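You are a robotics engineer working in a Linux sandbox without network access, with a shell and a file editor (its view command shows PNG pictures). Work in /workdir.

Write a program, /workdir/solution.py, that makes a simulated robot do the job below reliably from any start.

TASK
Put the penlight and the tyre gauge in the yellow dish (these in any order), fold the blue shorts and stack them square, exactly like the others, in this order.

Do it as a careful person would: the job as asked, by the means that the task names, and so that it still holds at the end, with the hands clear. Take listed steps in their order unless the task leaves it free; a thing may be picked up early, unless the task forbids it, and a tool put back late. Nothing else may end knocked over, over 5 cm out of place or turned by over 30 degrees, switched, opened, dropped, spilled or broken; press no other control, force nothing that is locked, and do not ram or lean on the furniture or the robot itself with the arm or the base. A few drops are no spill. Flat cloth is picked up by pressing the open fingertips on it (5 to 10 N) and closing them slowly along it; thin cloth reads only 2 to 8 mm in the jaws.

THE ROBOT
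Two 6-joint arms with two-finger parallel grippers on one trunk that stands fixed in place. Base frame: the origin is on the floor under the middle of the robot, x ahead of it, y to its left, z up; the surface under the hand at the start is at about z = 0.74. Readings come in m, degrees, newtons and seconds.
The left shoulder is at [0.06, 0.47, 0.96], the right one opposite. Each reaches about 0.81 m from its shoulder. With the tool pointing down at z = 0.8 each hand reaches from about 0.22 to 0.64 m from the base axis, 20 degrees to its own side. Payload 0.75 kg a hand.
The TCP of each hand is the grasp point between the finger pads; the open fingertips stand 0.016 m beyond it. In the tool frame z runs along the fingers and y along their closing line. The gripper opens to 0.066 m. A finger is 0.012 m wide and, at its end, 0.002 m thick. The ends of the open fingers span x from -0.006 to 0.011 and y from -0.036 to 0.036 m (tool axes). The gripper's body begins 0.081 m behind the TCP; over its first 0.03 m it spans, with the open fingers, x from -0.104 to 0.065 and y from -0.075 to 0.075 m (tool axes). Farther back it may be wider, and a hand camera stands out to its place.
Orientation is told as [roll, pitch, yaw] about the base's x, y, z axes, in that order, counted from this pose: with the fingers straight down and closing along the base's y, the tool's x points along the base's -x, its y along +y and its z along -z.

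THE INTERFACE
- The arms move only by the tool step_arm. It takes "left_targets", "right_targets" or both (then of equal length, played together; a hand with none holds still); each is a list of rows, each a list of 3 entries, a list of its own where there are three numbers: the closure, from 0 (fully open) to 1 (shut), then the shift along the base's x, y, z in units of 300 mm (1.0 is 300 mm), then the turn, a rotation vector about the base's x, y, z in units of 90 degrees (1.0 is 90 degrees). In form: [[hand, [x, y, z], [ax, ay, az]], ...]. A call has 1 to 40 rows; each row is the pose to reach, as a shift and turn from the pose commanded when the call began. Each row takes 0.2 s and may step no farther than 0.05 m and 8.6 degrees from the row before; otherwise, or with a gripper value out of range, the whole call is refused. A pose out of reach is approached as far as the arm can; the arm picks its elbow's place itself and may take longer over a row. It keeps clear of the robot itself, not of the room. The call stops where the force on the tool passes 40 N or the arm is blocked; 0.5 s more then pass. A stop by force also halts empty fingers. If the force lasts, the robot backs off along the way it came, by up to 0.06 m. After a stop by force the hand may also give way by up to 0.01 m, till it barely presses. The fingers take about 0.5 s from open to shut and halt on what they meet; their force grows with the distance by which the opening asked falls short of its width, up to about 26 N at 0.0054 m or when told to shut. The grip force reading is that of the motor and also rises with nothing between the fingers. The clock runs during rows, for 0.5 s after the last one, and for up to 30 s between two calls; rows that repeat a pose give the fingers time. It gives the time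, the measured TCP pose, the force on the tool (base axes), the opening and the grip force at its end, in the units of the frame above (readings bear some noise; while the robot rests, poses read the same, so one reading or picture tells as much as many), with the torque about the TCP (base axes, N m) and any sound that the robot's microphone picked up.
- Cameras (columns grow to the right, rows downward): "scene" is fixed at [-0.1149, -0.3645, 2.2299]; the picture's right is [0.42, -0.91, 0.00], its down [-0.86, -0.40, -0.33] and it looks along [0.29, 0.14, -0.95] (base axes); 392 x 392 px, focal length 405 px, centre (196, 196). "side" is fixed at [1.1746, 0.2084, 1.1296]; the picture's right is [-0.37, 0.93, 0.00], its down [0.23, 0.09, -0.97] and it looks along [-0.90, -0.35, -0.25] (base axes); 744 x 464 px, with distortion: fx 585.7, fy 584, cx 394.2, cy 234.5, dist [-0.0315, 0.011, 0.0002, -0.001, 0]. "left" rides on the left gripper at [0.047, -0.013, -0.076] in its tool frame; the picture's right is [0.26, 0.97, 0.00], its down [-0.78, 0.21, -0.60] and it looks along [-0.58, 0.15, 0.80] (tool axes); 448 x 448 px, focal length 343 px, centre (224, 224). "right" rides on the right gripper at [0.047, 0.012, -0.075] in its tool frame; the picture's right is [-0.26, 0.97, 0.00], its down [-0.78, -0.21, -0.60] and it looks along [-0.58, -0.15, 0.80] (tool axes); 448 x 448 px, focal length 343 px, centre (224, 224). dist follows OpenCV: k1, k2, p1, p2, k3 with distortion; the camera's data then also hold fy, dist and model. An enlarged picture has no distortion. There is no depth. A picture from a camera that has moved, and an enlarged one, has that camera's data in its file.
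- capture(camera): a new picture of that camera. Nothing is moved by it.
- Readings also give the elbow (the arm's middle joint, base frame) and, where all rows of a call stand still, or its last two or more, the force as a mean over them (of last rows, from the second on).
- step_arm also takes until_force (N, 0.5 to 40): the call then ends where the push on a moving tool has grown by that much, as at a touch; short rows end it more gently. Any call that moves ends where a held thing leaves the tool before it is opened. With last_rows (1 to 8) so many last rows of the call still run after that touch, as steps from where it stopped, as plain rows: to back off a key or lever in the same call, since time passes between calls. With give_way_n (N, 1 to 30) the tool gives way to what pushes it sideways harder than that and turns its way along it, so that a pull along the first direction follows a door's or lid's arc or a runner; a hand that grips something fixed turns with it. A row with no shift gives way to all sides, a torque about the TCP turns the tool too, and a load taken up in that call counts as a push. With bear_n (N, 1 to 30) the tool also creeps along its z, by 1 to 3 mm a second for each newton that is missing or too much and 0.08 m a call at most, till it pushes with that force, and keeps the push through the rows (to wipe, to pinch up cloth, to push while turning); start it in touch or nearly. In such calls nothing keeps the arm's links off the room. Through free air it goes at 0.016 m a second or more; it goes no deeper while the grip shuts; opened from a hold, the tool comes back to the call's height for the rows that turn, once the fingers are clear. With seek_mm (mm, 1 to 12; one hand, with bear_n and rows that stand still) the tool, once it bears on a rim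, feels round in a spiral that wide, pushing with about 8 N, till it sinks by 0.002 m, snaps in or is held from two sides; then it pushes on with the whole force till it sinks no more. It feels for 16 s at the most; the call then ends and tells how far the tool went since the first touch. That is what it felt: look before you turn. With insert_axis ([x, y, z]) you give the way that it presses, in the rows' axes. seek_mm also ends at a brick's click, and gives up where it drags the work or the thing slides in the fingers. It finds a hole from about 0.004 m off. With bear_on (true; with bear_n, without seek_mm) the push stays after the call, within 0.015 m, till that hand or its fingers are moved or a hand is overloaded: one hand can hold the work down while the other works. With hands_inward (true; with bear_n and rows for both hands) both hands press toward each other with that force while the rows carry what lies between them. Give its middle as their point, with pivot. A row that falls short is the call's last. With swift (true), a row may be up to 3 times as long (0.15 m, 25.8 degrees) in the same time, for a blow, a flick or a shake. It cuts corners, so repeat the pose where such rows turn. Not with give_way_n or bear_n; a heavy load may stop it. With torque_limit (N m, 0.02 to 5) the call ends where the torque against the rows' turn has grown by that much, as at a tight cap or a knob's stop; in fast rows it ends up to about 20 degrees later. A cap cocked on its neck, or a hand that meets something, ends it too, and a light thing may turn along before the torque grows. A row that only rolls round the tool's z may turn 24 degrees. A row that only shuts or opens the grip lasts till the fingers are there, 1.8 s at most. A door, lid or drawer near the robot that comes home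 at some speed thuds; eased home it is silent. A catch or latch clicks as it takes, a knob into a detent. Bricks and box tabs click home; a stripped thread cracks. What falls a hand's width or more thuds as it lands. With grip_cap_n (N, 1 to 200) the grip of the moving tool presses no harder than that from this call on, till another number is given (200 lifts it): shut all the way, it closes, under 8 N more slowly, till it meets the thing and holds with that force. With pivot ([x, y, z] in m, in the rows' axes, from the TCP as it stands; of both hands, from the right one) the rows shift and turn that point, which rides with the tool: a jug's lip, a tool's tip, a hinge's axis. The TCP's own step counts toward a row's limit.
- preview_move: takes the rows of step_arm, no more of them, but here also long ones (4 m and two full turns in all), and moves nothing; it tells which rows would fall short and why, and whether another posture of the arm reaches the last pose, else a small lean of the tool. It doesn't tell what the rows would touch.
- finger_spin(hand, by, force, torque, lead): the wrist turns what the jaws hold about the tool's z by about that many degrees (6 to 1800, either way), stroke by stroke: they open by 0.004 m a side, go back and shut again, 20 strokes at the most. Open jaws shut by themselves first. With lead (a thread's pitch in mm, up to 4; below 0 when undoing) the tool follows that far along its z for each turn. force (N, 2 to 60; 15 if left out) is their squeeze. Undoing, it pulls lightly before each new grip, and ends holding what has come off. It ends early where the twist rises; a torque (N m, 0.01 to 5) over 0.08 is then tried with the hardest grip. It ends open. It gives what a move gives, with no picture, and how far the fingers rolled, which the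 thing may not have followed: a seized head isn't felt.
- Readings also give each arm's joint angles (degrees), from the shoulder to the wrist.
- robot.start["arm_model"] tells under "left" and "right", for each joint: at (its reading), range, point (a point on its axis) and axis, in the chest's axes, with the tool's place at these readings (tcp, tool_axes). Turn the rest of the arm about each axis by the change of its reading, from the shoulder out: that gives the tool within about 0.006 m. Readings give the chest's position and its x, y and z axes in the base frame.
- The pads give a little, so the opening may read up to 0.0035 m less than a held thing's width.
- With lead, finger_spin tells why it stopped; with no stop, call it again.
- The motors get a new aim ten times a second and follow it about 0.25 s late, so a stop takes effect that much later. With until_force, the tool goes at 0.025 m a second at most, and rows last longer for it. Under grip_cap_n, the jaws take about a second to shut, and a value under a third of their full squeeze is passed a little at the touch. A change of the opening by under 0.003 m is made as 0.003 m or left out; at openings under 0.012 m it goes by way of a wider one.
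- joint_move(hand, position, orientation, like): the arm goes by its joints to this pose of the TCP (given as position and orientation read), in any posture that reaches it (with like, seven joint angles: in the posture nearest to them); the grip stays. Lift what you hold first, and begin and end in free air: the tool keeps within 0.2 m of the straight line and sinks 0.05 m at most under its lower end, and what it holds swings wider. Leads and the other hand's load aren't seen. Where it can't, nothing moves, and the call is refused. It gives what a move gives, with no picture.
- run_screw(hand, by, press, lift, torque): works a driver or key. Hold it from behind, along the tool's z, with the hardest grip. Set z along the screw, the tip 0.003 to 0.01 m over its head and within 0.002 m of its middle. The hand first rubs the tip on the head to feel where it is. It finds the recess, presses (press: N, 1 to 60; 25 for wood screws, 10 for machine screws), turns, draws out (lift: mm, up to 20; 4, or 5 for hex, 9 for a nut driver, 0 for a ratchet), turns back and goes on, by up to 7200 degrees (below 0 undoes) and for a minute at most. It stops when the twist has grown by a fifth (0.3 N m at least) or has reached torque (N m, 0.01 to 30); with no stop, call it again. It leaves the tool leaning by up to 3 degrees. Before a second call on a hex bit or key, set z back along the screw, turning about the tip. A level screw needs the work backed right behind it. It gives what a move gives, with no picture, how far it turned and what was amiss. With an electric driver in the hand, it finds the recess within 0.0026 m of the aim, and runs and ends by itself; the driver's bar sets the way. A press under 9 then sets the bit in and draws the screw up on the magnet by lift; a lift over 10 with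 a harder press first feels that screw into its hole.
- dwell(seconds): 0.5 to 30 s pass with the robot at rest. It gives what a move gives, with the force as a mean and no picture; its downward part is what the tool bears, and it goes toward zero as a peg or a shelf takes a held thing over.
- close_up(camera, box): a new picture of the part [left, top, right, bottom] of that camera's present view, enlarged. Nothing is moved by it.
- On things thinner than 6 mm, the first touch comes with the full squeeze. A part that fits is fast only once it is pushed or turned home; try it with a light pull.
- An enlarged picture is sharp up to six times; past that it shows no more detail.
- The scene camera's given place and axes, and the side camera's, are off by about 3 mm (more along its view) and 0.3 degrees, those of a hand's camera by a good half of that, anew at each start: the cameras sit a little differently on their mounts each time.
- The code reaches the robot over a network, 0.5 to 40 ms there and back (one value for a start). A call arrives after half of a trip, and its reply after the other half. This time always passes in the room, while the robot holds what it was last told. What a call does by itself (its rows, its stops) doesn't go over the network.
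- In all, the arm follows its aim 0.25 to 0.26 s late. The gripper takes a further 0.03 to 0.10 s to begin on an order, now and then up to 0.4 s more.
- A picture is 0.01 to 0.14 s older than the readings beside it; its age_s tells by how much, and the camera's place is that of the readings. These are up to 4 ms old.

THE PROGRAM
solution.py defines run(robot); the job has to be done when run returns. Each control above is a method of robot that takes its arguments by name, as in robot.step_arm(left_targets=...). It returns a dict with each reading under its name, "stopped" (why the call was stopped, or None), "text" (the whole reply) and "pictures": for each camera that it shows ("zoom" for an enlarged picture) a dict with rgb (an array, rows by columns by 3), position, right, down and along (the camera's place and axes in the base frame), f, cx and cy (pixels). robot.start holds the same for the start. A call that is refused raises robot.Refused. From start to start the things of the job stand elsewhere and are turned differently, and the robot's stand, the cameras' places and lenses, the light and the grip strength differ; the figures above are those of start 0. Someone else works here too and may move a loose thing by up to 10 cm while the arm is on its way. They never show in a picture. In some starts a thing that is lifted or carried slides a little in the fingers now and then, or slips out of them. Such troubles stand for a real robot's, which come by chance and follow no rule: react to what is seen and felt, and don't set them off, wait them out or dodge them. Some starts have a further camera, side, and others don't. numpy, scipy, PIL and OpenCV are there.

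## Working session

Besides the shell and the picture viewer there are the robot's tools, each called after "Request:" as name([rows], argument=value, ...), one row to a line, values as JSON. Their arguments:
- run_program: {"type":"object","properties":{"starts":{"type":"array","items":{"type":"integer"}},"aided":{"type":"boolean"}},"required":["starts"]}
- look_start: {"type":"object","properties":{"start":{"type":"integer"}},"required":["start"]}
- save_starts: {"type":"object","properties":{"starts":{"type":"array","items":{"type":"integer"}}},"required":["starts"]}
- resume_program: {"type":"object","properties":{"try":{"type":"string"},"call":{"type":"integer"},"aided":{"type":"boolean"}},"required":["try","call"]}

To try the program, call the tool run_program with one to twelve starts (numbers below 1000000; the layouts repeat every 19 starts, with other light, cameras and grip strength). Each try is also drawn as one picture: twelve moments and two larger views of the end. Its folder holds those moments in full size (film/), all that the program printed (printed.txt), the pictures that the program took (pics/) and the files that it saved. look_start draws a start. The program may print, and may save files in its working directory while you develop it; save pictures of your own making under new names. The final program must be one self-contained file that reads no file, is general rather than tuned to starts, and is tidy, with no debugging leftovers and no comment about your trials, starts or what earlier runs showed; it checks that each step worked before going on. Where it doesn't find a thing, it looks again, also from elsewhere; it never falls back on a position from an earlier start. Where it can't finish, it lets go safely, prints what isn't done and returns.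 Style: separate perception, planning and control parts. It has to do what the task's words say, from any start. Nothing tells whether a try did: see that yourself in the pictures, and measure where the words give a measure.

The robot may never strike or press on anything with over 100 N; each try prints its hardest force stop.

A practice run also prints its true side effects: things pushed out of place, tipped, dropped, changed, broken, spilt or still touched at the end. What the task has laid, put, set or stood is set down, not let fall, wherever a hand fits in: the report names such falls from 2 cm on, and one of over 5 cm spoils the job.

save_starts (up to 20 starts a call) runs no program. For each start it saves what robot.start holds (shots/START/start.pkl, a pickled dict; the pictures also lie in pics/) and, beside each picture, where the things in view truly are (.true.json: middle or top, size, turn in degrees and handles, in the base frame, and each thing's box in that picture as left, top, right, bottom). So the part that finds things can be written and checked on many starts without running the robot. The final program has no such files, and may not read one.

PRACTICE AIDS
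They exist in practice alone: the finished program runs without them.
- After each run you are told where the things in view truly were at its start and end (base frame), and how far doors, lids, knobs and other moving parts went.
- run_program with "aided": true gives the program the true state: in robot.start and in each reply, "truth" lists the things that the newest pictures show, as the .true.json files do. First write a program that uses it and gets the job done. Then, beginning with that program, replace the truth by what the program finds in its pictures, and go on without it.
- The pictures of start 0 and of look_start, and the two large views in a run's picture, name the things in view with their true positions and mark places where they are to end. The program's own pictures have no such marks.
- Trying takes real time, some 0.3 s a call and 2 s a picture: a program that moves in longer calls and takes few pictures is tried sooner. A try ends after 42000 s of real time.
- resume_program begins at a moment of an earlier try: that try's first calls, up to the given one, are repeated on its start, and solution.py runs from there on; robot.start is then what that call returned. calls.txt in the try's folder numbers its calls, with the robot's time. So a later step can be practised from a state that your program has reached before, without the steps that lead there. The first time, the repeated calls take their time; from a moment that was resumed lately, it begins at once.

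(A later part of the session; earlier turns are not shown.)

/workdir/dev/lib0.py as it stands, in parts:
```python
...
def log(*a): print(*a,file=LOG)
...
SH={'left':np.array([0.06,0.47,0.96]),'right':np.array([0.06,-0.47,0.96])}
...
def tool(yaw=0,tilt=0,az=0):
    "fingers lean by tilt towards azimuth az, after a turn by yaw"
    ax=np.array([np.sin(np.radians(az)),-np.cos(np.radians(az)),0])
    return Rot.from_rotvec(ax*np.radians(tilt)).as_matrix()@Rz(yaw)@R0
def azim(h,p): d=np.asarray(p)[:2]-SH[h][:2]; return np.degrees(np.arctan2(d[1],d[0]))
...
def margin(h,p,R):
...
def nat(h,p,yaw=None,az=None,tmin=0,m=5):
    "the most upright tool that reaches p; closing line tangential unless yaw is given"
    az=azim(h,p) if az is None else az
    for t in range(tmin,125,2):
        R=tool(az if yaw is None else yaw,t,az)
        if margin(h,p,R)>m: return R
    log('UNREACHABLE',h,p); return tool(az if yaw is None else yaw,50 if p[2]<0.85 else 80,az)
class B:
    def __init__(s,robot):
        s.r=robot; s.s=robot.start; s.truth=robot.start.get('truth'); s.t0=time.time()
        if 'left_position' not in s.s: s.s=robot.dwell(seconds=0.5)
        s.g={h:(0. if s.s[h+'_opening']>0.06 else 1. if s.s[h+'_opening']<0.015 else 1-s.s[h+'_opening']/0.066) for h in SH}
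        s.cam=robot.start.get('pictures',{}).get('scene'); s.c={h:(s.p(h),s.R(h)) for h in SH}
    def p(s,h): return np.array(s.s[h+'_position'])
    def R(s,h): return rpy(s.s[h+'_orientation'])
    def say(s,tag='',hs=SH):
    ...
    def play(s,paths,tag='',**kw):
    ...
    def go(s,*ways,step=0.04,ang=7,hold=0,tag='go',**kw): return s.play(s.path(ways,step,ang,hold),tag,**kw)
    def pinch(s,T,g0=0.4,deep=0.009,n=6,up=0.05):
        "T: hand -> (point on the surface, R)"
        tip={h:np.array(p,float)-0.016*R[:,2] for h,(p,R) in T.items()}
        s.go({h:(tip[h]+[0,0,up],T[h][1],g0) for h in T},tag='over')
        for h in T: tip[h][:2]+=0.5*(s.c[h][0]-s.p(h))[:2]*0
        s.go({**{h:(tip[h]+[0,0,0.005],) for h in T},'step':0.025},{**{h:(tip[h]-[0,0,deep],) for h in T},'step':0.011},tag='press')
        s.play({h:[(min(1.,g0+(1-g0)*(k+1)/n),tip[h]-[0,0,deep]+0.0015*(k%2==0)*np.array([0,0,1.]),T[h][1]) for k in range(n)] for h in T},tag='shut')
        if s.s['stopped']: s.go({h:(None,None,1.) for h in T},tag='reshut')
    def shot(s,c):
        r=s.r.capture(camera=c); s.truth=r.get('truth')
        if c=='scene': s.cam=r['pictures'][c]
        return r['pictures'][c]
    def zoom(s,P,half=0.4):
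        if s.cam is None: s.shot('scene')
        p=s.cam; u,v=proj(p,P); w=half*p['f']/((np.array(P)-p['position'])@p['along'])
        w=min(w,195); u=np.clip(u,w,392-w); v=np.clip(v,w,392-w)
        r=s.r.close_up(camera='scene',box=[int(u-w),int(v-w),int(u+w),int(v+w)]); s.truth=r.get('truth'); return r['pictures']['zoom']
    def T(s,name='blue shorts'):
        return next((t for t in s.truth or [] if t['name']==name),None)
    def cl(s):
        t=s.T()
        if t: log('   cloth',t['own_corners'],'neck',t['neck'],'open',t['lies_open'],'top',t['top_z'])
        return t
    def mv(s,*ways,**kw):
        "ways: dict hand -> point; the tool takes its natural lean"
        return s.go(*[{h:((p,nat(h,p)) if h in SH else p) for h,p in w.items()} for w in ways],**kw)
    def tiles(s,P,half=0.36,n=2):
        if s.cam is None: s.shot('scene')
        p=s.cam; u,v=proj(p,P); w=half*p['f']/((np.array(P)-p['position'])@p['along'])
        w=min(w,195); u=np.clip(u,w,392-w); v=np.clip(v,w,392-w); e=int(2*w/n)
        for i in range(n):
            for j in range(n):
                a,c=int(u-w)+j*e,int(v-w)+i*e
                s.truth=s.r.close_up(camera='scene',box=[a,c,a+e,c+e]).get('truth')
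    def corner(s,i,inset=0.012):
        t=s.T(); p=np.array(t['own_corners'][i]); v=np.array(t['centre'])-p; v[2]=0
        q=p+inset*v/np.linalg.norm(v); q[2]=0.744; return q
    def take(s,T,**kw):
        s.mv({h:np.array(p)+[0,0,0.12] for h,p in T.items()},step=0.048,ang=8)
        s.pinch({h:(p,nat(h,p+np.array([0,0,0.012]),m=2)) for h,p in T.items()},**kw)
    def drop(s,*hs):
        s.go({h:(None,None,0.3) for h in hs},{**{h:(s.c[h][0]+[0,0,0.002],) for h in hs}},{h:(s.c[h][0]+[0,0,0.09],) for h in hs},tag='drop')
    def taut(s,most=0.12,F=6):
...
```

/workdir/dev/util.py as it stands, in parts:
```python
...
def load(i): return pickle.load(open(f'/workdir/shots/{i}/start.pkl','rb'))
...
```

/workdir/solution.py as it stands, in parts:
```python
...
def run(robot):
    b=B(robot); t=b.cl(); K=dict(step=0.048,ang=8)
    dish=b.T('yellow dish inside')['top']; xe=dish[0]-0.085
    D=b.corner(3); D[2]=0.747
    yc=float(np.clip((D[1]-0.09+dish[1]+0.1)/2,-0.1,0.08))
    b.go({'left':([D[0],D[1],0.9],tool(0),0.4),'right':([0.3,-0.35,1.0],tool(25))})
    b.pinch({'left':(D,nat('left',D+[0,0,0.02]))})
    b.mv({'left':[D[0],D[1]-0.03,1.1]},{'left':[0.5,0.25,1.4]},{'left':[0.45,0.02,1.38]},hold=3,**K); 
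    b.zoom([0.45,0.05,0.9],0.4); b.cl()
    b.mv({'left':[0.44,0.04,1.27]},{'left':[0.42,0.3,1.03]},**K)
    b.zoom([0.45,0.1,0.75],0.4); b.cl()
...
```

View /workdir/view/a.png

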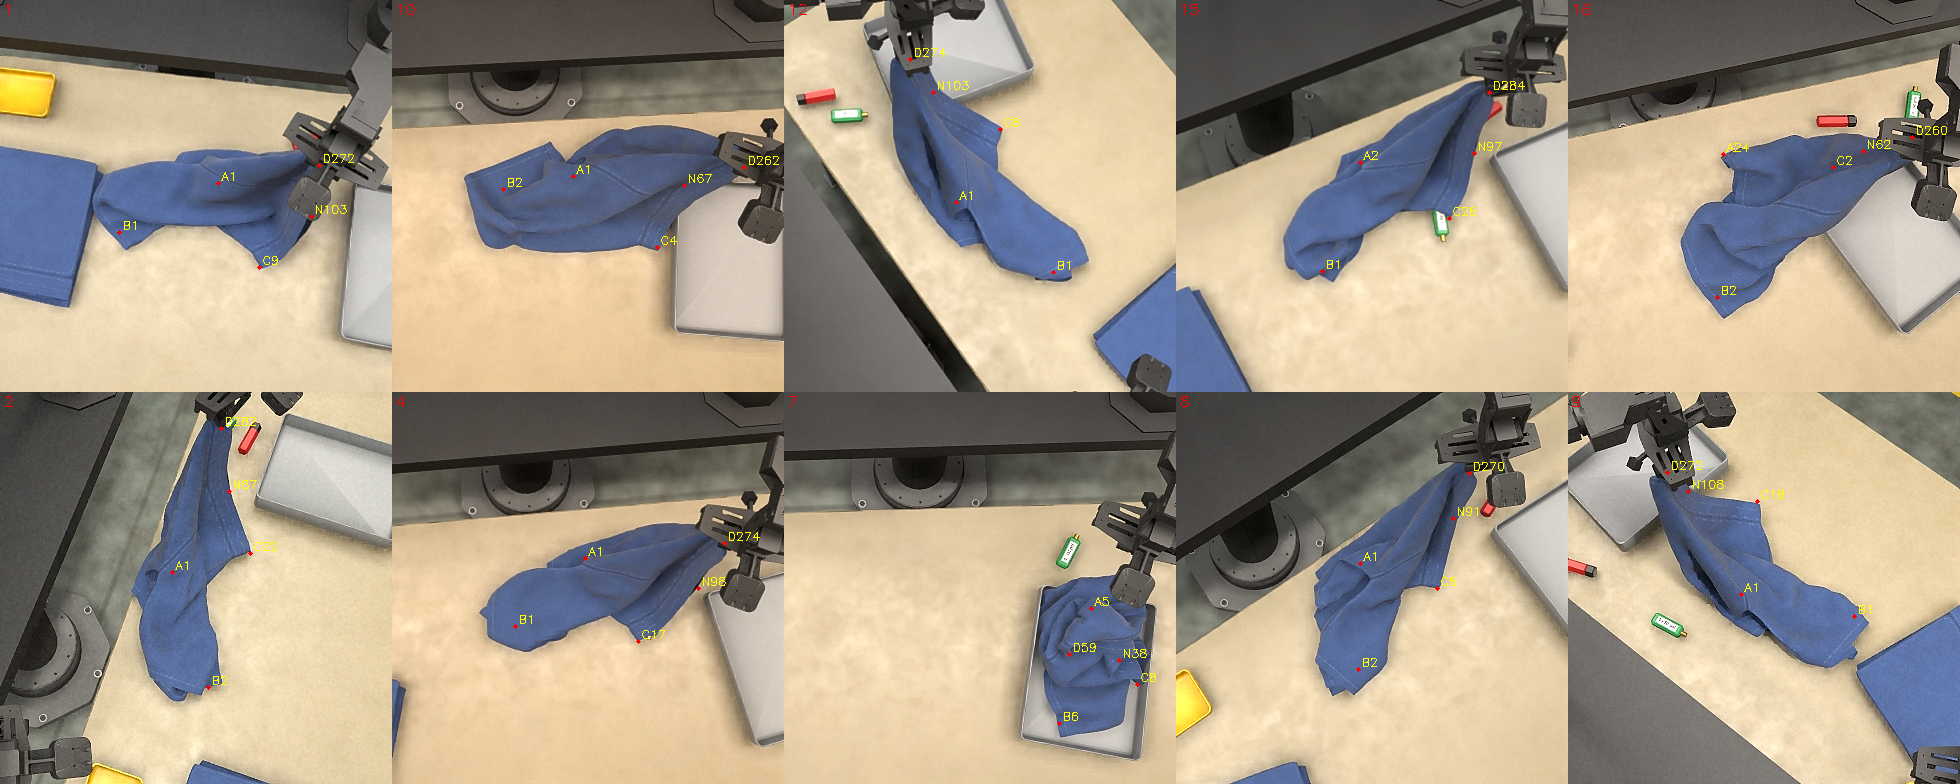

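```bash
cd /workdir/dev
python3 - <<'E'
s=open('lib0.py').read()
a=s.index("    def pinch");b=s.index("    def shot")
s=s[:a]+'''    def pinch(s,T,g0=0.3,up=0.04,mode=None):
        "T: hand -> (point on the surface, R)"
        mode=s.mode if mode is None else mode
        tip={h:np.array(p,float)-0.016*R[:,2] for h,(p,R) in T.items()}
        s.go({h:(tip[h]+[0,0,up],T[h][1],g0) for h in T},tag='over',step=0.048,ang=8)
        k={h:np.interp(np.linalg.norm(tip[h][:2]-SH[h][:2]),[0.35,0.5,0.7],[1800,1200,550]) for h in T}
        aim={h:tip[h]+(s.c[h][0]-s.p(h))*[0.7,0.7,0]-[0,0,11/k[h]] for h in T}
        s.go({**{h:(aim[h]+[0,0,0.018],) for h in T},'step':0.04},{**{h:(aim[h],) for h in T},'step':0.012},tag='press')
        for i in range(3):
            f={h:s.s[h+'_contact_force'][2] for h in T}
            if min(f.values())>8: break
            for h in T: aim[h]=aim[h]-[0,0,max(0,min(0.015,(12-f[h])/k[h]))]
            s.go({h:(aim[h],) for h in T},tag='deeper')
        if mode==0: s.go({h:(None,None,1.) for h in T},tag='shut cap',grip_cap_n=25)
        elif mode==1: s.go({h:(None,None,1.) for h in T},tag='shut one')
        else: s.play({h:[(min(1.,g0+(1-g0)*(j+1)/4),aim[h]+0.0015*(j%2==0)*np.array([0,0,1.]),T[h][1]) for j in range(4)] for h in T},tag='shut steps')
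        s.go({h:(tip[h]+[0,0,0.02],None,1.) for h in T},tag='raise',step=0.02)
        weak=[h for h in T if s.s[h+'_grip_force']<14]
        if weak:
            s.go({h:(None,None,1.) for h in weak},tag='WEAK cap200',grip_cap_n=200)
        weak=[h for h in T if s.s[h+'_grip_force']<14]
        if weak:
            s.go({h:(None,None,0.9) for h in weak},{h:(None,None,1.) for h in weak},tag='WEAK again')
        return all(s.s[h+'_opening']>0.001 for h in T)
'''+s[b:]
s=s.replace("        s.pinch({h:(p,nat(h,p+np.array([0,0,0.012]),m=2)) for h,p in T.items()},**kw)","        return s.pinch({h:(p,R[h]) for h,p in T.items()},**kw)")
s=s.replace("    def take(s,T,**kw):\n        s.mv({h:np.array(p)+[0,0,0.12] for h,p in T.items()},step=0.048,ang=8)",
"""    def take(s,T,yaw={},**kw):
        R={h:pinch_R(h,np.array(p),yaw.get(h)) for h,p in T.items()}
        s.go({h:(np.array(p)+[0,0,0.1]-0.03*R[h][:,2],R[h],0.3) for h,p in T.items()},step=0.048,ang=8)""")
s=s.replace("class B:",'''def pinch_R(h,p,yaw=None):
    "fingertips level; closing line as near to the wanted one as reach allows"
    az=azim(h,p); best=None
    for dy in range(-85,90,5):
        y=az+dy; off=0 if yaw is None else abs((y-yaw+90)%180-90)
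        for t in range(0,52,3):
            R=tool(y,t,y)
            if margin(h,p-0.016*R[:,2]-[0,0,0.015],R)>2:
                c=off+0.7*t+0.02*abs(dy)
                if best is None or c<best[0]: best=(c,R)
                break
    if best is None: raise RuntimeError(f'unreachable {h} {p}')
    return best[1]
class B:
    mode=0''')
open('lib0.py','w').write(s)
E
cat > wrap.py <<'E'
def run(robot):
    import traceback
    try: main(robot)
    except Exception as e:
        log(traceback.format_exc()); print('ERR',repr(e)[:100])
E
python3 - <<'E'
from util import *
print('IDS='+repr({round(load(i)['pictures']['scene']['f'],1):i for i in range(19)}),file=open('ids.py','w'))
E
cat > e5.py <<'E'
def main(robot):
    b=B(robot); t=b.cl(); K=dict(step=0.048,ang=8)
    me=IDS[round(b.cam['f'],1)]; order=[12,2,16,15,4,8,9,1,7,10].index(me); b.mode=order%3
    dish=b.T('yellow dish inside')['top']; xe=dish[0]-0.085
    D=b.corner(3,0.015); D[2]=0.747
    yc=float(np.clip((D[1]-0.09+dish[1]+0.1)/2,-0.06,0.04))
    b.go({'left':([D[0],D[1],0.9],tool(80),0.3),'right':([0.3,-0.35,1.0],tool(25))},**K)
    b.pinch({'left':(D,tool(80))})
    b.go({'left':([D[0]-0.03,D[1]-0.05,1.1],tool(0,10,0))},**K)
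    for attempt in range(4):
        sh=[0,0,0.05,-0.05][attempt]
        b.mv({'left':[0.52,0.25,1.38]},{'left':[0.56,0.14+sh,1.36]},hold=3,**K); b.cl()
        b.mv({'left':[0.6,0.12+sh,1.24]},{'left':[0.4,0.1-sh,1.02]},**K)
        b.zoom([0.48,0.05,0.75],0.35); t=b.cl()
        C=b.corner(2,0.012); c=t['own_corners'][2]; v=np.array(t['neck'])-c; v[2]=0
        try:
            b.take({'right':C}); break
        except RuntimeError as e: log(e)
    else: return
    b.mv({'left':[0.45,yc+0.16,1.27],'right':[0.45,yc-0.16,1.27]},**K)
    w=b.taut(0.09)/2; b.shot('side'); b.cl()
    x1=max(xe+0.03,0.28)
    def both(*ps,w=w,y=yc,**k): return b.mv(*[{'left':[x,y+w,z],'right':[x,y-w,z]} for x,z in ps],**K,**k)
    both((0.62,1.23),(0.66,1.16),(0.62,1.05),(x1+0.07,0.82),(x1,0.768))
    b.drop('left','right')
    b.mv({'left':[0.25,0.42,1.0],'right':[0.25,-0.42,1.0]},**K)
    b.zoom([x1+0.22,yc,0.75],0.38); t=b.cl()
    b.tiles([x1+0.22,yc,0.75],0.34,2)
E
cat lib0.py ids.py e5.py wrap.py > ../solution.py
```

```text
(no output)
```

Request:
run_program(starts=[12,2,16,15,4,9,1,7], aided=true)

```text
start 12: the program ran to its end; ended at 43 s after 30 calls; force stops 0; side effects: none; picture: runs/008_start12/film.png
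truly, at the start (base frame, m): penlight middle [0.296, 0.483, 0.751], turned 156.0 degrees; yellow dish inside top [0.32, -0.47, 0.744], turned -90.0 degrees; tyre gauge middle [0.33, 0.408, 0.749], turned -32.0 degrees; blue shorts middle [0.556, 0.4, 0.777], its own corners (two of the hem, then the upper outer ends) [[0.535, 0.359, 0.745], [0.663, 0.337, 0.745], [0.686, 0.439, 0.75], [0.548, 0.498, 0.746]], the middle of its top edge [0.634, 0.402, 0.745], 18% lying open; grey laundry tray middle [0.577, 0.402, 0.762], turned -14.0 degrees
truly, at the end (base frame, m): penlight middle [0.296, 0.483, 0.751], turned 156.0 degrees; yellow dish inside top [0.32, -0.47, 0.744], turned -90.0 degrees; tyre gauge middle [0.33, 0.408, 0.749], turned -32.0 degrees; blue shorts middle [0.441, 0.219, 0.76], its own corners (two of the hem, then the upper outer ends) [[0.707, 0.206, 0.752], [0.605, 0.235, 0.741], [0.259, 0.125, 0.742], [0.302, 0.172, 0.764]], the middle of its top edge [0.336, 0.139, 0.751], 28% lying open; yellow dish middle [0.32, -0.47, 0.752], turned -90.0 degrees; grey laundry tray middle [0.577, 0.402, 0.762], turned -14.0 degrees; folded blue shorts middle [0.597, -0.401, 0.764], turned -83.0 degrees; folded blue shorts middle [0.59, -0.399, 0.748], turned -86.0 degrees

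start 2: the program ran to its end; ended at 37 s after 27 calls; force stops 0; side effects: none; picture: runs/008_start2/film.png
truly, at the start (base frame, m): penlight middle [0.461, 0.478, 0.751], turned 80.0 degrees; yellow dish inside top [0.42, -0.37, 0.744], turned -90.0 degrees; tyre gauge middle [0.399, 0.481, 0.749], turned -108.0 degrees; blue shorts middle [0.644, 0.415, 0.777], its own corners (two of the hem, then the upper outer ends) [[0.632, 0.37, 0.745], [0.762, 0.375, 0.745], [0.764, 0.48, 0.75], [0.617, 0.51, 0.746]], the middle of its top edge [0.72, 0.434, 0.745], 18% lying open; grey laundry tray middle [0.665, 0.421, 0.762], turned -2.0 degrees
truly, at the end (base frame, m): penlight middle [0.461, 0.478, 0.751], turned 80.0 degrees; yellow dish inside top [0.42, -0.37, 0.744], turned -90.0 degrees; tyre gauge middle [0.399, 0.481, 0.749], turned -108.0 degrees; blue shorts middle [0.524, 0.246, 0.766], its own corners (two of the hem, then the upper outer ends) [[0.723, 0.29, 0.753], [0.712, 0.217, 0.741], [0.446, 0.148, 0.746], [0.379, 0.221, 0.761]], the middle of its top edge [0.477, 0.194, 0.777], 30% lying open; yellow dish middle [0.42, -0.37, 0.752], turned -90.0 degrees

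start 16: the program ran to its end; ended at 39 s after 28 calls; force stops 1, the hardest at 40 N; side effects: none; picture: runs/008_start16/film.png
truly, at the start (base frame, m): penlight middle [0.319, 0.287, 0.751], turned 78.0 degrees; yellow dish inside top [0.32, -0.47, 0.744], turned -90.0 degrees; tyre gauge middle [0.319, 0.458, 0.749], turned 155.0 degrees; blue shorts middle [0.55, 0.32, 0.777], its own corners (two of the hem, then the upper outer ends) [[0.558, 0.274, 0.745], [0.674, 0.334, 0.745], [0.632, 0.429, 0.75], [0.486, 0.395, 0.746]], the middle of its top edge [0.611, 0.369, 0.745], 18% lying open; grey laundry tray middle [0.566, 0.334, 0.762], turned 23.0 degrees
truly, at the end (base frame, m): penlight middle [0.319, 0.287, 0.751], turned 78.0 degrees; yellow dish inside top [0.32, -0.47, 0.744], turned -90.0 degrees; tyre gauge middle [0.319, 0.458, 0.749], turned 155.0 degrees; blue shorts middle [0.457, 0.159, 0.768], its own corners (two of the hem, then the upper outer ends) [[0.443, 0.125, 0.741], [0.636, 0.057, 0.748], [0.341, 0.094, 0.741], [0.533, 0.144, 0.82]], the middle of its top edge [0.388, 0.124, 0.773], 28% lying open; yellow dish middle [0.32, -0.47, 0.752], turned -90.0 degrees; folded blue shorts middle [0.546, -0.534, 0.764], turned -78.0 degrees; folded blue shorts middle [0.541, -0.529, 0.748], turned -80.0 degrees; grey laundry tray middle [0.566, 0.335, 0.762], turned 23.0 degrees

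start 15: the program ran to its end; ended at 38 s after 27 calls; force stops 0; side effects: none; picture: runs/008_start15/film.png
truly, at the start (base frame, m): penlight middle [0.378, 0.395, 0.751], turned -77.0 degrees; yellow dish inside top [0.37, -0.42, 0.744], turned -90.0 degrees; tyre gauge middle [0.548, 0.2, 0.749], turned -18.0 degrees; blue shorts middle [0.593, 0.46, 0.777], its own corners (two of the hem, then the upper outer ends) [[0.583, 0.414, 0.745], [0.713, 0.424, 0.745], [0.711, 0.529, 0.75], [0.563, 0.553, 0.746]], the middle of its top edge [0.669, 0.481, 0.745], 18% lying open; grey laundry tray middle [0.614, 0.466, 0.762], turned 1.0 degrees
truly, at the end (base frame, m): penlight middle [0.378, 0.395, 0.751], turned -77.0 degrees; yellow dish inside top [0.37, -0.42, 0.744], turned -90.0 degrees; tyre gauge middle [0.545, 0.199, 0.749], turned -18.0 degrees; blue shorts middle [0.487, 0.243, 0.76], its own corners (two of the hem, then the upper outer ends) [[0.721, 0.33, 0.745], [0.686, 0.2, 0.743], [0.389, 0.156, 0.745], [0.339, 0.225, 0.778]], the middle of its top edge [0.425, 0.195, 0.793], 34% lying open; yellow dish middle [0.37, -0.42, 0.752], turned -90.0 degrees; grey laundry tray middle [0.614, 0.466, 0.762], turned 1.0 degrees; folded blue shorts middle [0.632, -0.431, 0.764], turned -80.0 degrees

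start 4: the program ran to its end; ended at 38 s after 26 calls; force stops 1, the hardest at 41 N; side effects: none; picture: runs/008_start4/film.png
truly, at the start (base frame, m): penlight middle [0.353, 0.516, 0.751], turned 118.0 degrees; yellow dish inside top [0.37, -0.42, 0.744], turned -90.0 degrees; tyre gauge middle [0.527, 0.224, 0.749], turned -26.0 degrees; blue shorts middle [0.59, 0.456, 0.777], its own corners (two of the hem, then the upper outer ends) [[0.587, 0.41, 0.745], [0.714, 0.441, 0.745], [0.694, 0.544, 0.75], [0.544, 0.543, 0.746]], the middle of its top edge [0.661, 0.489, 0.745], 18% lying open
truly, at the end (base frame, m): penlight middle [0.353, 0.516, 0.751], turned 118.0 degrees; yellow dish inside top [0.37, -0.42, 0.744], turned -90.0 degrees; tyre gauge middle [0.527, 0.224, 0.749], turned -26.0 degrees; blue shorts middle [0.438, 0.063, 0.753], its own corners (two of the hem, then the upper outer ends) [[0.675, 0.018, 0.742], [0.552, -0.151, 0.742], [0.438, 0.161, 0.777], [0.356, 0.261, 0.778]], the middle of its top edge [0.404, 0.229, 0.784], 51% lying open; yellow dish middle [0.37, -0.42, 0.752], turned -90.0 degrees; grey laundry tray middle [0.609, 0.466, 0.762], turned 10.0 degrees

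start 9: the program ran to its end; ended at 40 s after 25 calls; force stops 0; side effects: none; picture: runs/008_start9/film.png
truly, at the start (base frame, m): penlight middle [0.248, 0.442, 0.751], turned -69.0 degrees; yellow dish inside top [0.27, -0.42, 0.744], turned -90.0 degrees; tyre gauge middle [0.27, 0.209, 0.749], turned -80.0 degrees; blue shorts middle [0.475, 0.473, 0.777], its own corners (two of the hem, then the upper outer ends) [[0.458, 0.43, 0.745], [0.588, 0.419, 0.745], [0.603, 0.522, 0.75], [0.46, 0.57, 0.746]], the middle of its top edge [0.553, 0.482, 0.745], 18% lying open; grey laundry tray middle [0.497, 0.476, 0.762], turned -9.0 degrees
truly, at the end (base frame, m): penlight middle [0.248, 0.442, 0.751], turned -69.0 degrees; yellow dish inside top [0.27, -0.42, 0.744], turned -90.0 degrees; tyre gauge middle [0.248, 0.217, 0.749], turned -109.0 degrees; blue shorts middle [0.379, 0.088, 0.751], its own corners (two of the hem, then the upper outer ends) [[0.667, 0.083, 0.755], [0.451, -0.154, 0.775], [0.383, 0.162, 0.773], [0.314, 0.294, 0.773]], the middle of its top edge [0.363, 0.219, 0.803], 54% lying open; yellow dish middle [0.27, -0.42, 0.752], turned -90.0 degrees; grey laundry tray middle [0.497, 0.476, 0.762], turned -9.0 degrees; folded blue shorts middle [0.497, -0.328, 0.764], turned -109.0 degrees; folded blue shorts middle [0.5, -0.315, 0.748], turned -111.0 degrees

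start 1: the program ran to its end; ended at 43 s after 29 calls; force stops 0; side effects: none; picture: runs/008_start1/film.png
truly, at the start (base frame, m): penlight middle [0.301, 0.319, 0.751], turned 115.0 degrees; yellow dish inside top [0.27, -0.32, 0.744], turned -90.0 degrees; tyre gauge middle [0.29, 0.574, 0.749], turned 156.0 degrees; blue shorts middle [0.513, 0.505, 0.777], its own corners (two of the hem, then the upper outer ends) [[0.5, 0.46, 0.745], [0.63, 0.462, 0.745], [0.635, 0.566, 0.75], [0.488, 0.6, 0.746]], the middle of its top edge [0.59, 0.521, 0.745], 18% lying open; grey laundry tray middle [0.534, 0.51, 0.762], turned -3.0 degrees; yellow dish middle [0.27, -0.32, 0.752], turned -90.0 degrees; folded blue shorts middle [0.534, -0.274, 0.764], turned -92.0 degrees; folded blue shorts middle [0.525, -0.272, 0.748], turned -95.0 degrees
truly, at the end (base frame, m): penlight middle [0.296, 0.32, 0.751], turned 109.0 degrees; yellow dish inside top [0.27, -0.32, 0.744], turned -90.0 degrees; tyre gauge middle [0.29, 0.574, 0.749], turned 156.0 degrees; blue shorts middle [0.46, 0.244, 0.758], its own corners (two of the hem, then the upper outer ends) [[0.692, 0.275, 0.742], [0.624, 0.158, 0.746], [0.354, 0.143, 0.742], [0.304, 0.212, 0.762]], the middle of its top edge [0.403, 0.19, 0.771], 32% lying open; yellow dish middle [0.27, -0.32, 0.752], turned -90.0 degrees; grey laundry tray middle [0.534, 0.51, 0.762], turned -3.0 degrees; folded blue shorts middle [0.534, -0.274, 0.764], turned -92.0 degrees; folded blue shorts middle [0.525, -0.272, 0.748], turned -95.0 degrees

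start 7: the program ran to its end; ended at 40 s after 29 calls; force stops 0; side effects: none; picture: runs/008_start7/film.png
truly, at the start (base frame, m): penlight middle [0.384, 0.471, 0.751], turned -126.0 degrees; yellow dish inside top [0.37, -0.52, 0.744], turned -90.0 degrees; tyre gauge middle [0.381, 0.287, 0.749], turned 149.0 degrees; blue shorts middle [0.6, 0.296, 0.777], its own corners (two of the hem, then the upper outer ends) [[0.58, 0.254, 0.745], [0.709, 0.236, 0.745], [0.73, 0.338, 0.75], [0.59, 0.394, 0.746]], the middle of its top edge [0.678, 0.3, 0.745], 18% lying open; grey laundry tray middle [0.621, 0.298, 0.762], turned -12.0 degrees
truly, at the end (base frame, m): penlight middle [0.384, 0.471, 0.751], turned -126.0 degrees; yellow dish inside top [0.37, -0.52, 0.744], turned -90.0 degrees; tyre gauge middle [0.381, 0.287, 0.749], turned 149.0 degrees; blue shorts middle [0.477, 0.139, 0.764], its own corners (two of the hem, then the upper outer ends) [[0.725, 0.124, 0.749], [0.649, 0.096, 0.742], [0.412, 0.074, 0.749], [0.339, 0.114, 0.771]], the middle of its top edge [0.412, 0.096, 0.767], 27% lying open; yellow dish middle [0.37, -0.52, 0.752], turned -90.0 degrees; folded blue shorts middle [0.584, -0.56, 0.764], turned -93.0 degrees; folded blue shorts middle [0.576, -0.557, 0.748], turned -95.0 degrees
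```

```bash
cd /workdir; ls; ls dev runs | head -120; cat dev/lib0.py
```

```text
dev
pics
runs
shots
solution.py
start0
view
dev:
e1.py
e2.py
e3.py
e4.py
e5.py
ids.py
lib0.py
mark.py
show.py
util.py
wrap.py

runs:
002_start1
003_start1
004_start12
004_start16
004_start2
004_start7
005_start12
006_start12
007_start1
007_start10
007_start12
007_start15
007_start16
007_start2
007_start4
007_start7
007_start8
007_start9
008_start1
008_start12
008_start15
008_start16
008_start2
008_start4
008_start7
008_start9
import numpy as np, time, pickle, cv2
from scipy.spatial.transform import Rotation as Rot
np.set_printoptions(precision=3,suppress=True,linewidth=200)
LOG=open('log.txt','w',buffering=1)
def log(*a): print(*a,file=LOG)
R0=np.diag([-1.,1.,-1.])
SH={'left':np.array([0.06,0.47,0.96]),'right':np.array([0.06,-0.47,0.96])}
def rpy(o): return Rot.from_euler('xyz',o,degrees=True).as_matrix()@R0
def Rz(a): return Rot.from_euler('z',a,degrees=True).as_matrix()
def tool(yaw=0,tilt=0,az=0):
    "fingers lean by tilt towards azimuth az, after a turn by yaw"
    ax=np.array([np.sin(np.radians(az)),-np.cos(np.radians(az)),0])
    return Rot.from_rotvec(ax*np.radians(tilt)).as_matrix()@Rz(yaw)@R0
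def azim(h,p): d=np.asarray(p)[:2]-SH[h][:2]; return np.degrees(np.arctan2(d[1],d[0]))
def proj(p,P):
    d=np.asarray(P,float)-p['position']; z=d@p['along']
    return p['cx']+p['f']*(d@p['right'])/z, p['cy']+p['f']*(d@p['down'])/z
def margin(h,p,R):
    "smallest slack (degrees, or reach in units of 2 mm) of the arm at this pose"
    w=np.asarray(p)-0.2*R[:,2]-SH[h]; r=np.hypot(w[0],w[1]); d=np.hypot(r,w[2])
    if d>0.6059: return (0.6-d)/0.002
    a=np.arctan2(r,w[2]); a1=a-np.arccos(np.clip((0.306**2+d*d-0.09)/(2*0.306*d),-1,1))
    f=np.array([r-0.306*np.sin(a1),w[2]-0.306*np.cos(a1)])/0.3
    f3=np.array([f[0]*w[0]/r,f[0]*w[1]/r,f[1]])
    bend=np.degrees(np.arccos(np.clip(f3@R[:,2],-1,1)))
    q2=np.degrees(a1)-11.3; q4=np.degrees(np.arctan2(f[0],f[1]))-q2
    return min((0.603-d)/0.002,70-q2,q2+104,178-q4,126-bend)
def nat(h,p,yaw=None,az=None,tmin=0,m=5):
    "the most upright tool that reaches p; closing line tangential unless yaw is given"
    az=azim(h,p) if az is None else az
    for t in range(tmin,125,2):
        R=tool(az if yaw is None else yaw,t,az)
        if margin(h,p,R)>m: return R
    log('UNREACHABLE',h,p); return tool(az if yaw is None else yaw,50 if p[2]<0.85 else 80,az)
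def pinch_R(h,p,yaw=None):
    "fingertips level; closing line as near to the wanted one as reach allows"
    az=azim(h,p); best=None
    for dy in range(-85,90,5):
        y=az+dy; off=0 if yaw is None else abs((y-yaw+90)%180-90)
        for t in range(0,52,3):
            R=tool(y,t,y)
            if margin(h,p-0.016*R[:,2]-[0,0,0.015],R)>2:
                c=off+0.7*t+0.02*abs(dy)
                if best is None or c<best[0]: best=(c,R)
                break
    if best is None: raise RuntimeError(f'unreachable {h} {p}')
    return best[1]
class B:
    mode=0
    def __init__(s,robot):
        s.r=robot; s.s=robot.start; s.truth=robot.start.get('truth'); s.t0=time.time()
        if 'left_position' not in s.s: s.s=robot.dwell(seconds=0.5)
        s.g={h:(0. if s.s[h+'_opening']>0.06 else 1. if s.s[h+'_opening']<0.015 else 1-s.s[h+'_opening']/0.066) for h in SH}
        s.cam=robot.start.get('pictures',{}).get('scene'); s.c={h:(s.p(h),s.R(h)) for h in SH}
    def p(s,h): return np.array(s.s[h+'_position'])
    def R(s,h): return rpy(s.s[h+'_orientation'])
    def say(s,tag='',hs=SH):
        o=f"[{s.s['clock']:.1f} rt{time.time()-s.t0:.0f}] {tag}"
        for h in hs: o+=f" | {h[0]} {s.p(h)} e{np.round((s.p(h)-s.c[h][0])*1000).astype(int)} F{np.round(s.s[h+'_contact_force']).astype(int)} o{s.s[h+'_opening']} g{s.s[h+'_grip_force']}"
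        log(o)
        for l in s.s['text'].split('\n'):
            if not l.startswith(('clock','left_','right_','chest','left joints','right joints')): log('    >>',l[:130])
    def play(s,paths,tag='',**kw):
        "paths: hand -> list of (grip,p,R)"
        n=len(next(iter(paths.values())))
        ref=s.c
        for a in range(0,n,40):
            t={h+'_targets':[[float(g),((p-ref[h][0])/0.3).tolist(),(Rot.from_matrix(R@ref[h][1].T).as_rotvec()/(np.pi/2)).tolist()] for g,p,R in w[a:a+40]] for h,w in paths.items()}
            s.s=s.r.step_arm(**t,**kw)
            for h,w in paths.items(): s.g[h]=w[a:a+40][-1][0]; ref[h]=w[a:a+40][-1][1:]
            if s.s['stopped'] or 'out of reach' in s.s['text']:
                for h in paths: ref[h]=(s.p(h),s.R(h))
                break
        s.say(tag,list(paths)); return s.s
    def path(s,ways,step=0.04,ang=7,hold=0):
        "ways: list of dict hand->(p,R,grip)"
        hs=[h for h in SH if any(h in w for w in ways)]
        cur={h:(*s.c[h],s.g[h]) for h in hs}; out={h:[] for h in hs}
        for w in ways:
            nx={}
            for h in hs:
                t=list(w.get(h,()))+[None]*3
                nx[h]=tuple(c if v is None else (np.array(v,float) if i<2 else v) for i,(v,c) in enumerate(zip(t,cur[h])))
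            rv={h:Rot.from_matrix(nx[h][1]@cur[h][1].T).as_rotvec() for h in hs}
            n=max(int(np.ceil(max(np.linalg.norm(nx[h][0]-cur[h][0])/w.get('step',step),np.degrees(np.linalg.norm(rv[h]))/ang,w.get('n',1)))) for h in hs)
            for k in range(1,n+1):
                for h in hs: out[h].append((cur[h][2]+(nx[h][2]-cur[h][2])*k/n,cur[h][0]+(nx[h][0]-cur[h][0])*k/n,Rot.from_rotvec(rv[h]*k/n).as_matrix()@cur[h][1]))
            cur=nx
        for h in hs: out[h]+=[out[h][-1]]*hold
        return out
    def go(s,*ways,step=0.04,ang=7,hold=0,tag='go',**kw): return s.play(s.path(ways,step,ang,hold),tag,**kw)
    def pinch(s,T,g0=0.3,up=0.04,mode=None):
        "T: hand -> (point on the surface, R)"
        mode=s.mode if mode is None else mode
        tip={h:np.array(p,float)-0.016*R[:,2] for h,(p,R) in T.items()}
        s.go({h:(tip[h]+[0,0,up],T[h][1],g0) for h in T},tag='over',step=0.048,ang=8)
        k={h:np.interp(np.linalg.norm(tip[h][:2]-SH[h][:2]),[0.35,0.5,0.7],[1800,1200,550]) for h in T}
        aim={h:tip[h]+(s.c[h][0]-s.p(h))*[0.7,0.7,0]-[0,0,11/k[h]] for h in T}
        s.go({**{h:(aim[h]+[0,0,0.018],) for h in T},'step':0.04},{**{h:(aim[h],) for h in T},'step':0.012},tag='press')
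        for i in range(3):
            f={h:s.s[h+'_contact_force'][2] for h in T}
            if min(f.values())>8: break
            for h in T: aim[h]=aim[h]-[0,0,max(0,min(0.015,(12-f[h])/k[h]))]
            s.go({h:(aim[h],) for h in T},tag='deeper')
        if mode==0: s.go({h:(None,None,1.) for h in T},tag='shut cap',grip_cap_n=25)
        elif mode==1: s.go({h:(None,None,1.) for h in T},tag='shut one')
        else: s.play({h:[(min(1.,g0+(1-g0)*(j+1)/4),aim[h]+0.0015*(j%2==0)*np.array([0,0,1.]),T[h][1]) for j in range(4)] for h in T},tag='shut steps')
        s.go({h:(tip[h]+[0,0,0.02],None,1.) for h in T},tag='raise',step=0.02)
        weak=[h for h in T if s.s[h+'_grip_force']<14]
        if weak:
            s.go({h:(None,None,1.) for h in weak},tag='WEAK cap200',grip_cap_n=200)
        weak=[h for h in T if s.s[h+'_grip_force']<14]
        if weak:
            s.go({h:(None,None,0.9) for h in weak},{h:(None,None,1.) for h in weak},tag='WEAK again')
        return all(s.s[h+'_opening']>0.001 for h in T)
    def shot(s,c):
        r=s.r.capture(camera=c); s.truth=r.get('truth')
        if c=='scene': s.cam=r['pictures'][c]
        return r['pictures'][c]
    def zoom(s,P,half=0.4):
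        if s.cam is None: s.shot('scene')
        p=s.cam; u,v=proj(p,P); w=half*p['f']/((np.array(P)-p['position'])@p['along'])
        w=min(w,195); u=np.clip(u,w,392-w); v=np.clip(v,w,392-w)
        r=s.r.close_up(camera='scene',box=[int(u-w),int(v-w),int(u+w),int(v+w)]); s.truth=r.get('truth'); return r['pictures']['zoom']
    def T(s,name='blue shorts'):
        return next((t for t in s.truth or [] if t['name']==name),None)
    def cl(s):
        t=s.T()
        if t: log('   cloth',t['own_corners'],'neck',t['neck'],'open',t['lies_open'],'top',t['top_z'])
        return t
    def mv(s,*ways,**kw):
        "ways: dict hand -> point; the tool takes its natural lean"
        return s.go(*[{h:((p,nat(h,p)) if h in SH else p) for h,p in w.items()} for w in ways],**kw)
    def tiles(s,P,half=0.36,n=2):
        if s.cam is None: s.shot('scene')
        p=s.cam; u,v=proj(p,P); w=half*p['f']/((np.array(P)-p['position'])@p['along'])
        w=min(w,195); u=np.clip(u,w,392-w); v=np.clip(v,w,392-w); e=int(2*w/n)
        for i in range(n):
            for j in range(n):
                a,c=int(u-w)+j*e,int(v-w)+i*e
                s.truth=s.r.close_up(camera='scene',box=[a,c,a+e,c+e]).get('truth')
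    def corner(s,i,inset=0.012):
        t=s.T(); p=np.array(t['own_corners'][i]); v=np.array(t['centre'])-p; v[2]=0
        q=p+inset*v/np.linalg.norm(v); q[2]=0.744; return q
    def take(s,T,yaw={},**kw):
        R={h:pinch_R(h,np.array(p),yaw.get(h)) for h,p in T.items()}
        s.go({h:(np.array(p)+[0,0,0.1]-0.03*R[h][:,2],R[h],0.3) for h,p in T.items()},step=0.048,ang=8)
        return s.pinch({h:(p,R[h]) for h,p in T.items()},**kw)
    def drop(s,*hs):
        s.go({h:(None,None,0.3) for h in hs},{**{h:(s.c[h][0]+[0,0,0.002],) for h in hs}},{h:(s.c[h][0]+[0,0,0.09],) for h in hs},tag='drop')
    def taut(s,most=0.12,F=6):
        "move the hands apart till the cloth pulls"
        for k in range(int(most/0.03)):
            u=s.p('left')-s.p('right'); u/=np.linalg.norm(u)
            f=(np.array(s.s['right_contact_force'])-s.s['left_contact_force'])@u/2
            log('   span',round(np.linalg.norm(s.p('left')-s.p('right')),3),'pull',round(f,1))
            if f>F: break
            s.go({'left':(s.c['left'][0]+0.015*u,),'right':(s.c['right'][0]-0.015*u,)},tag='taut')
        return np.linalg.norm(s.p('left')-s.p('right'))
```

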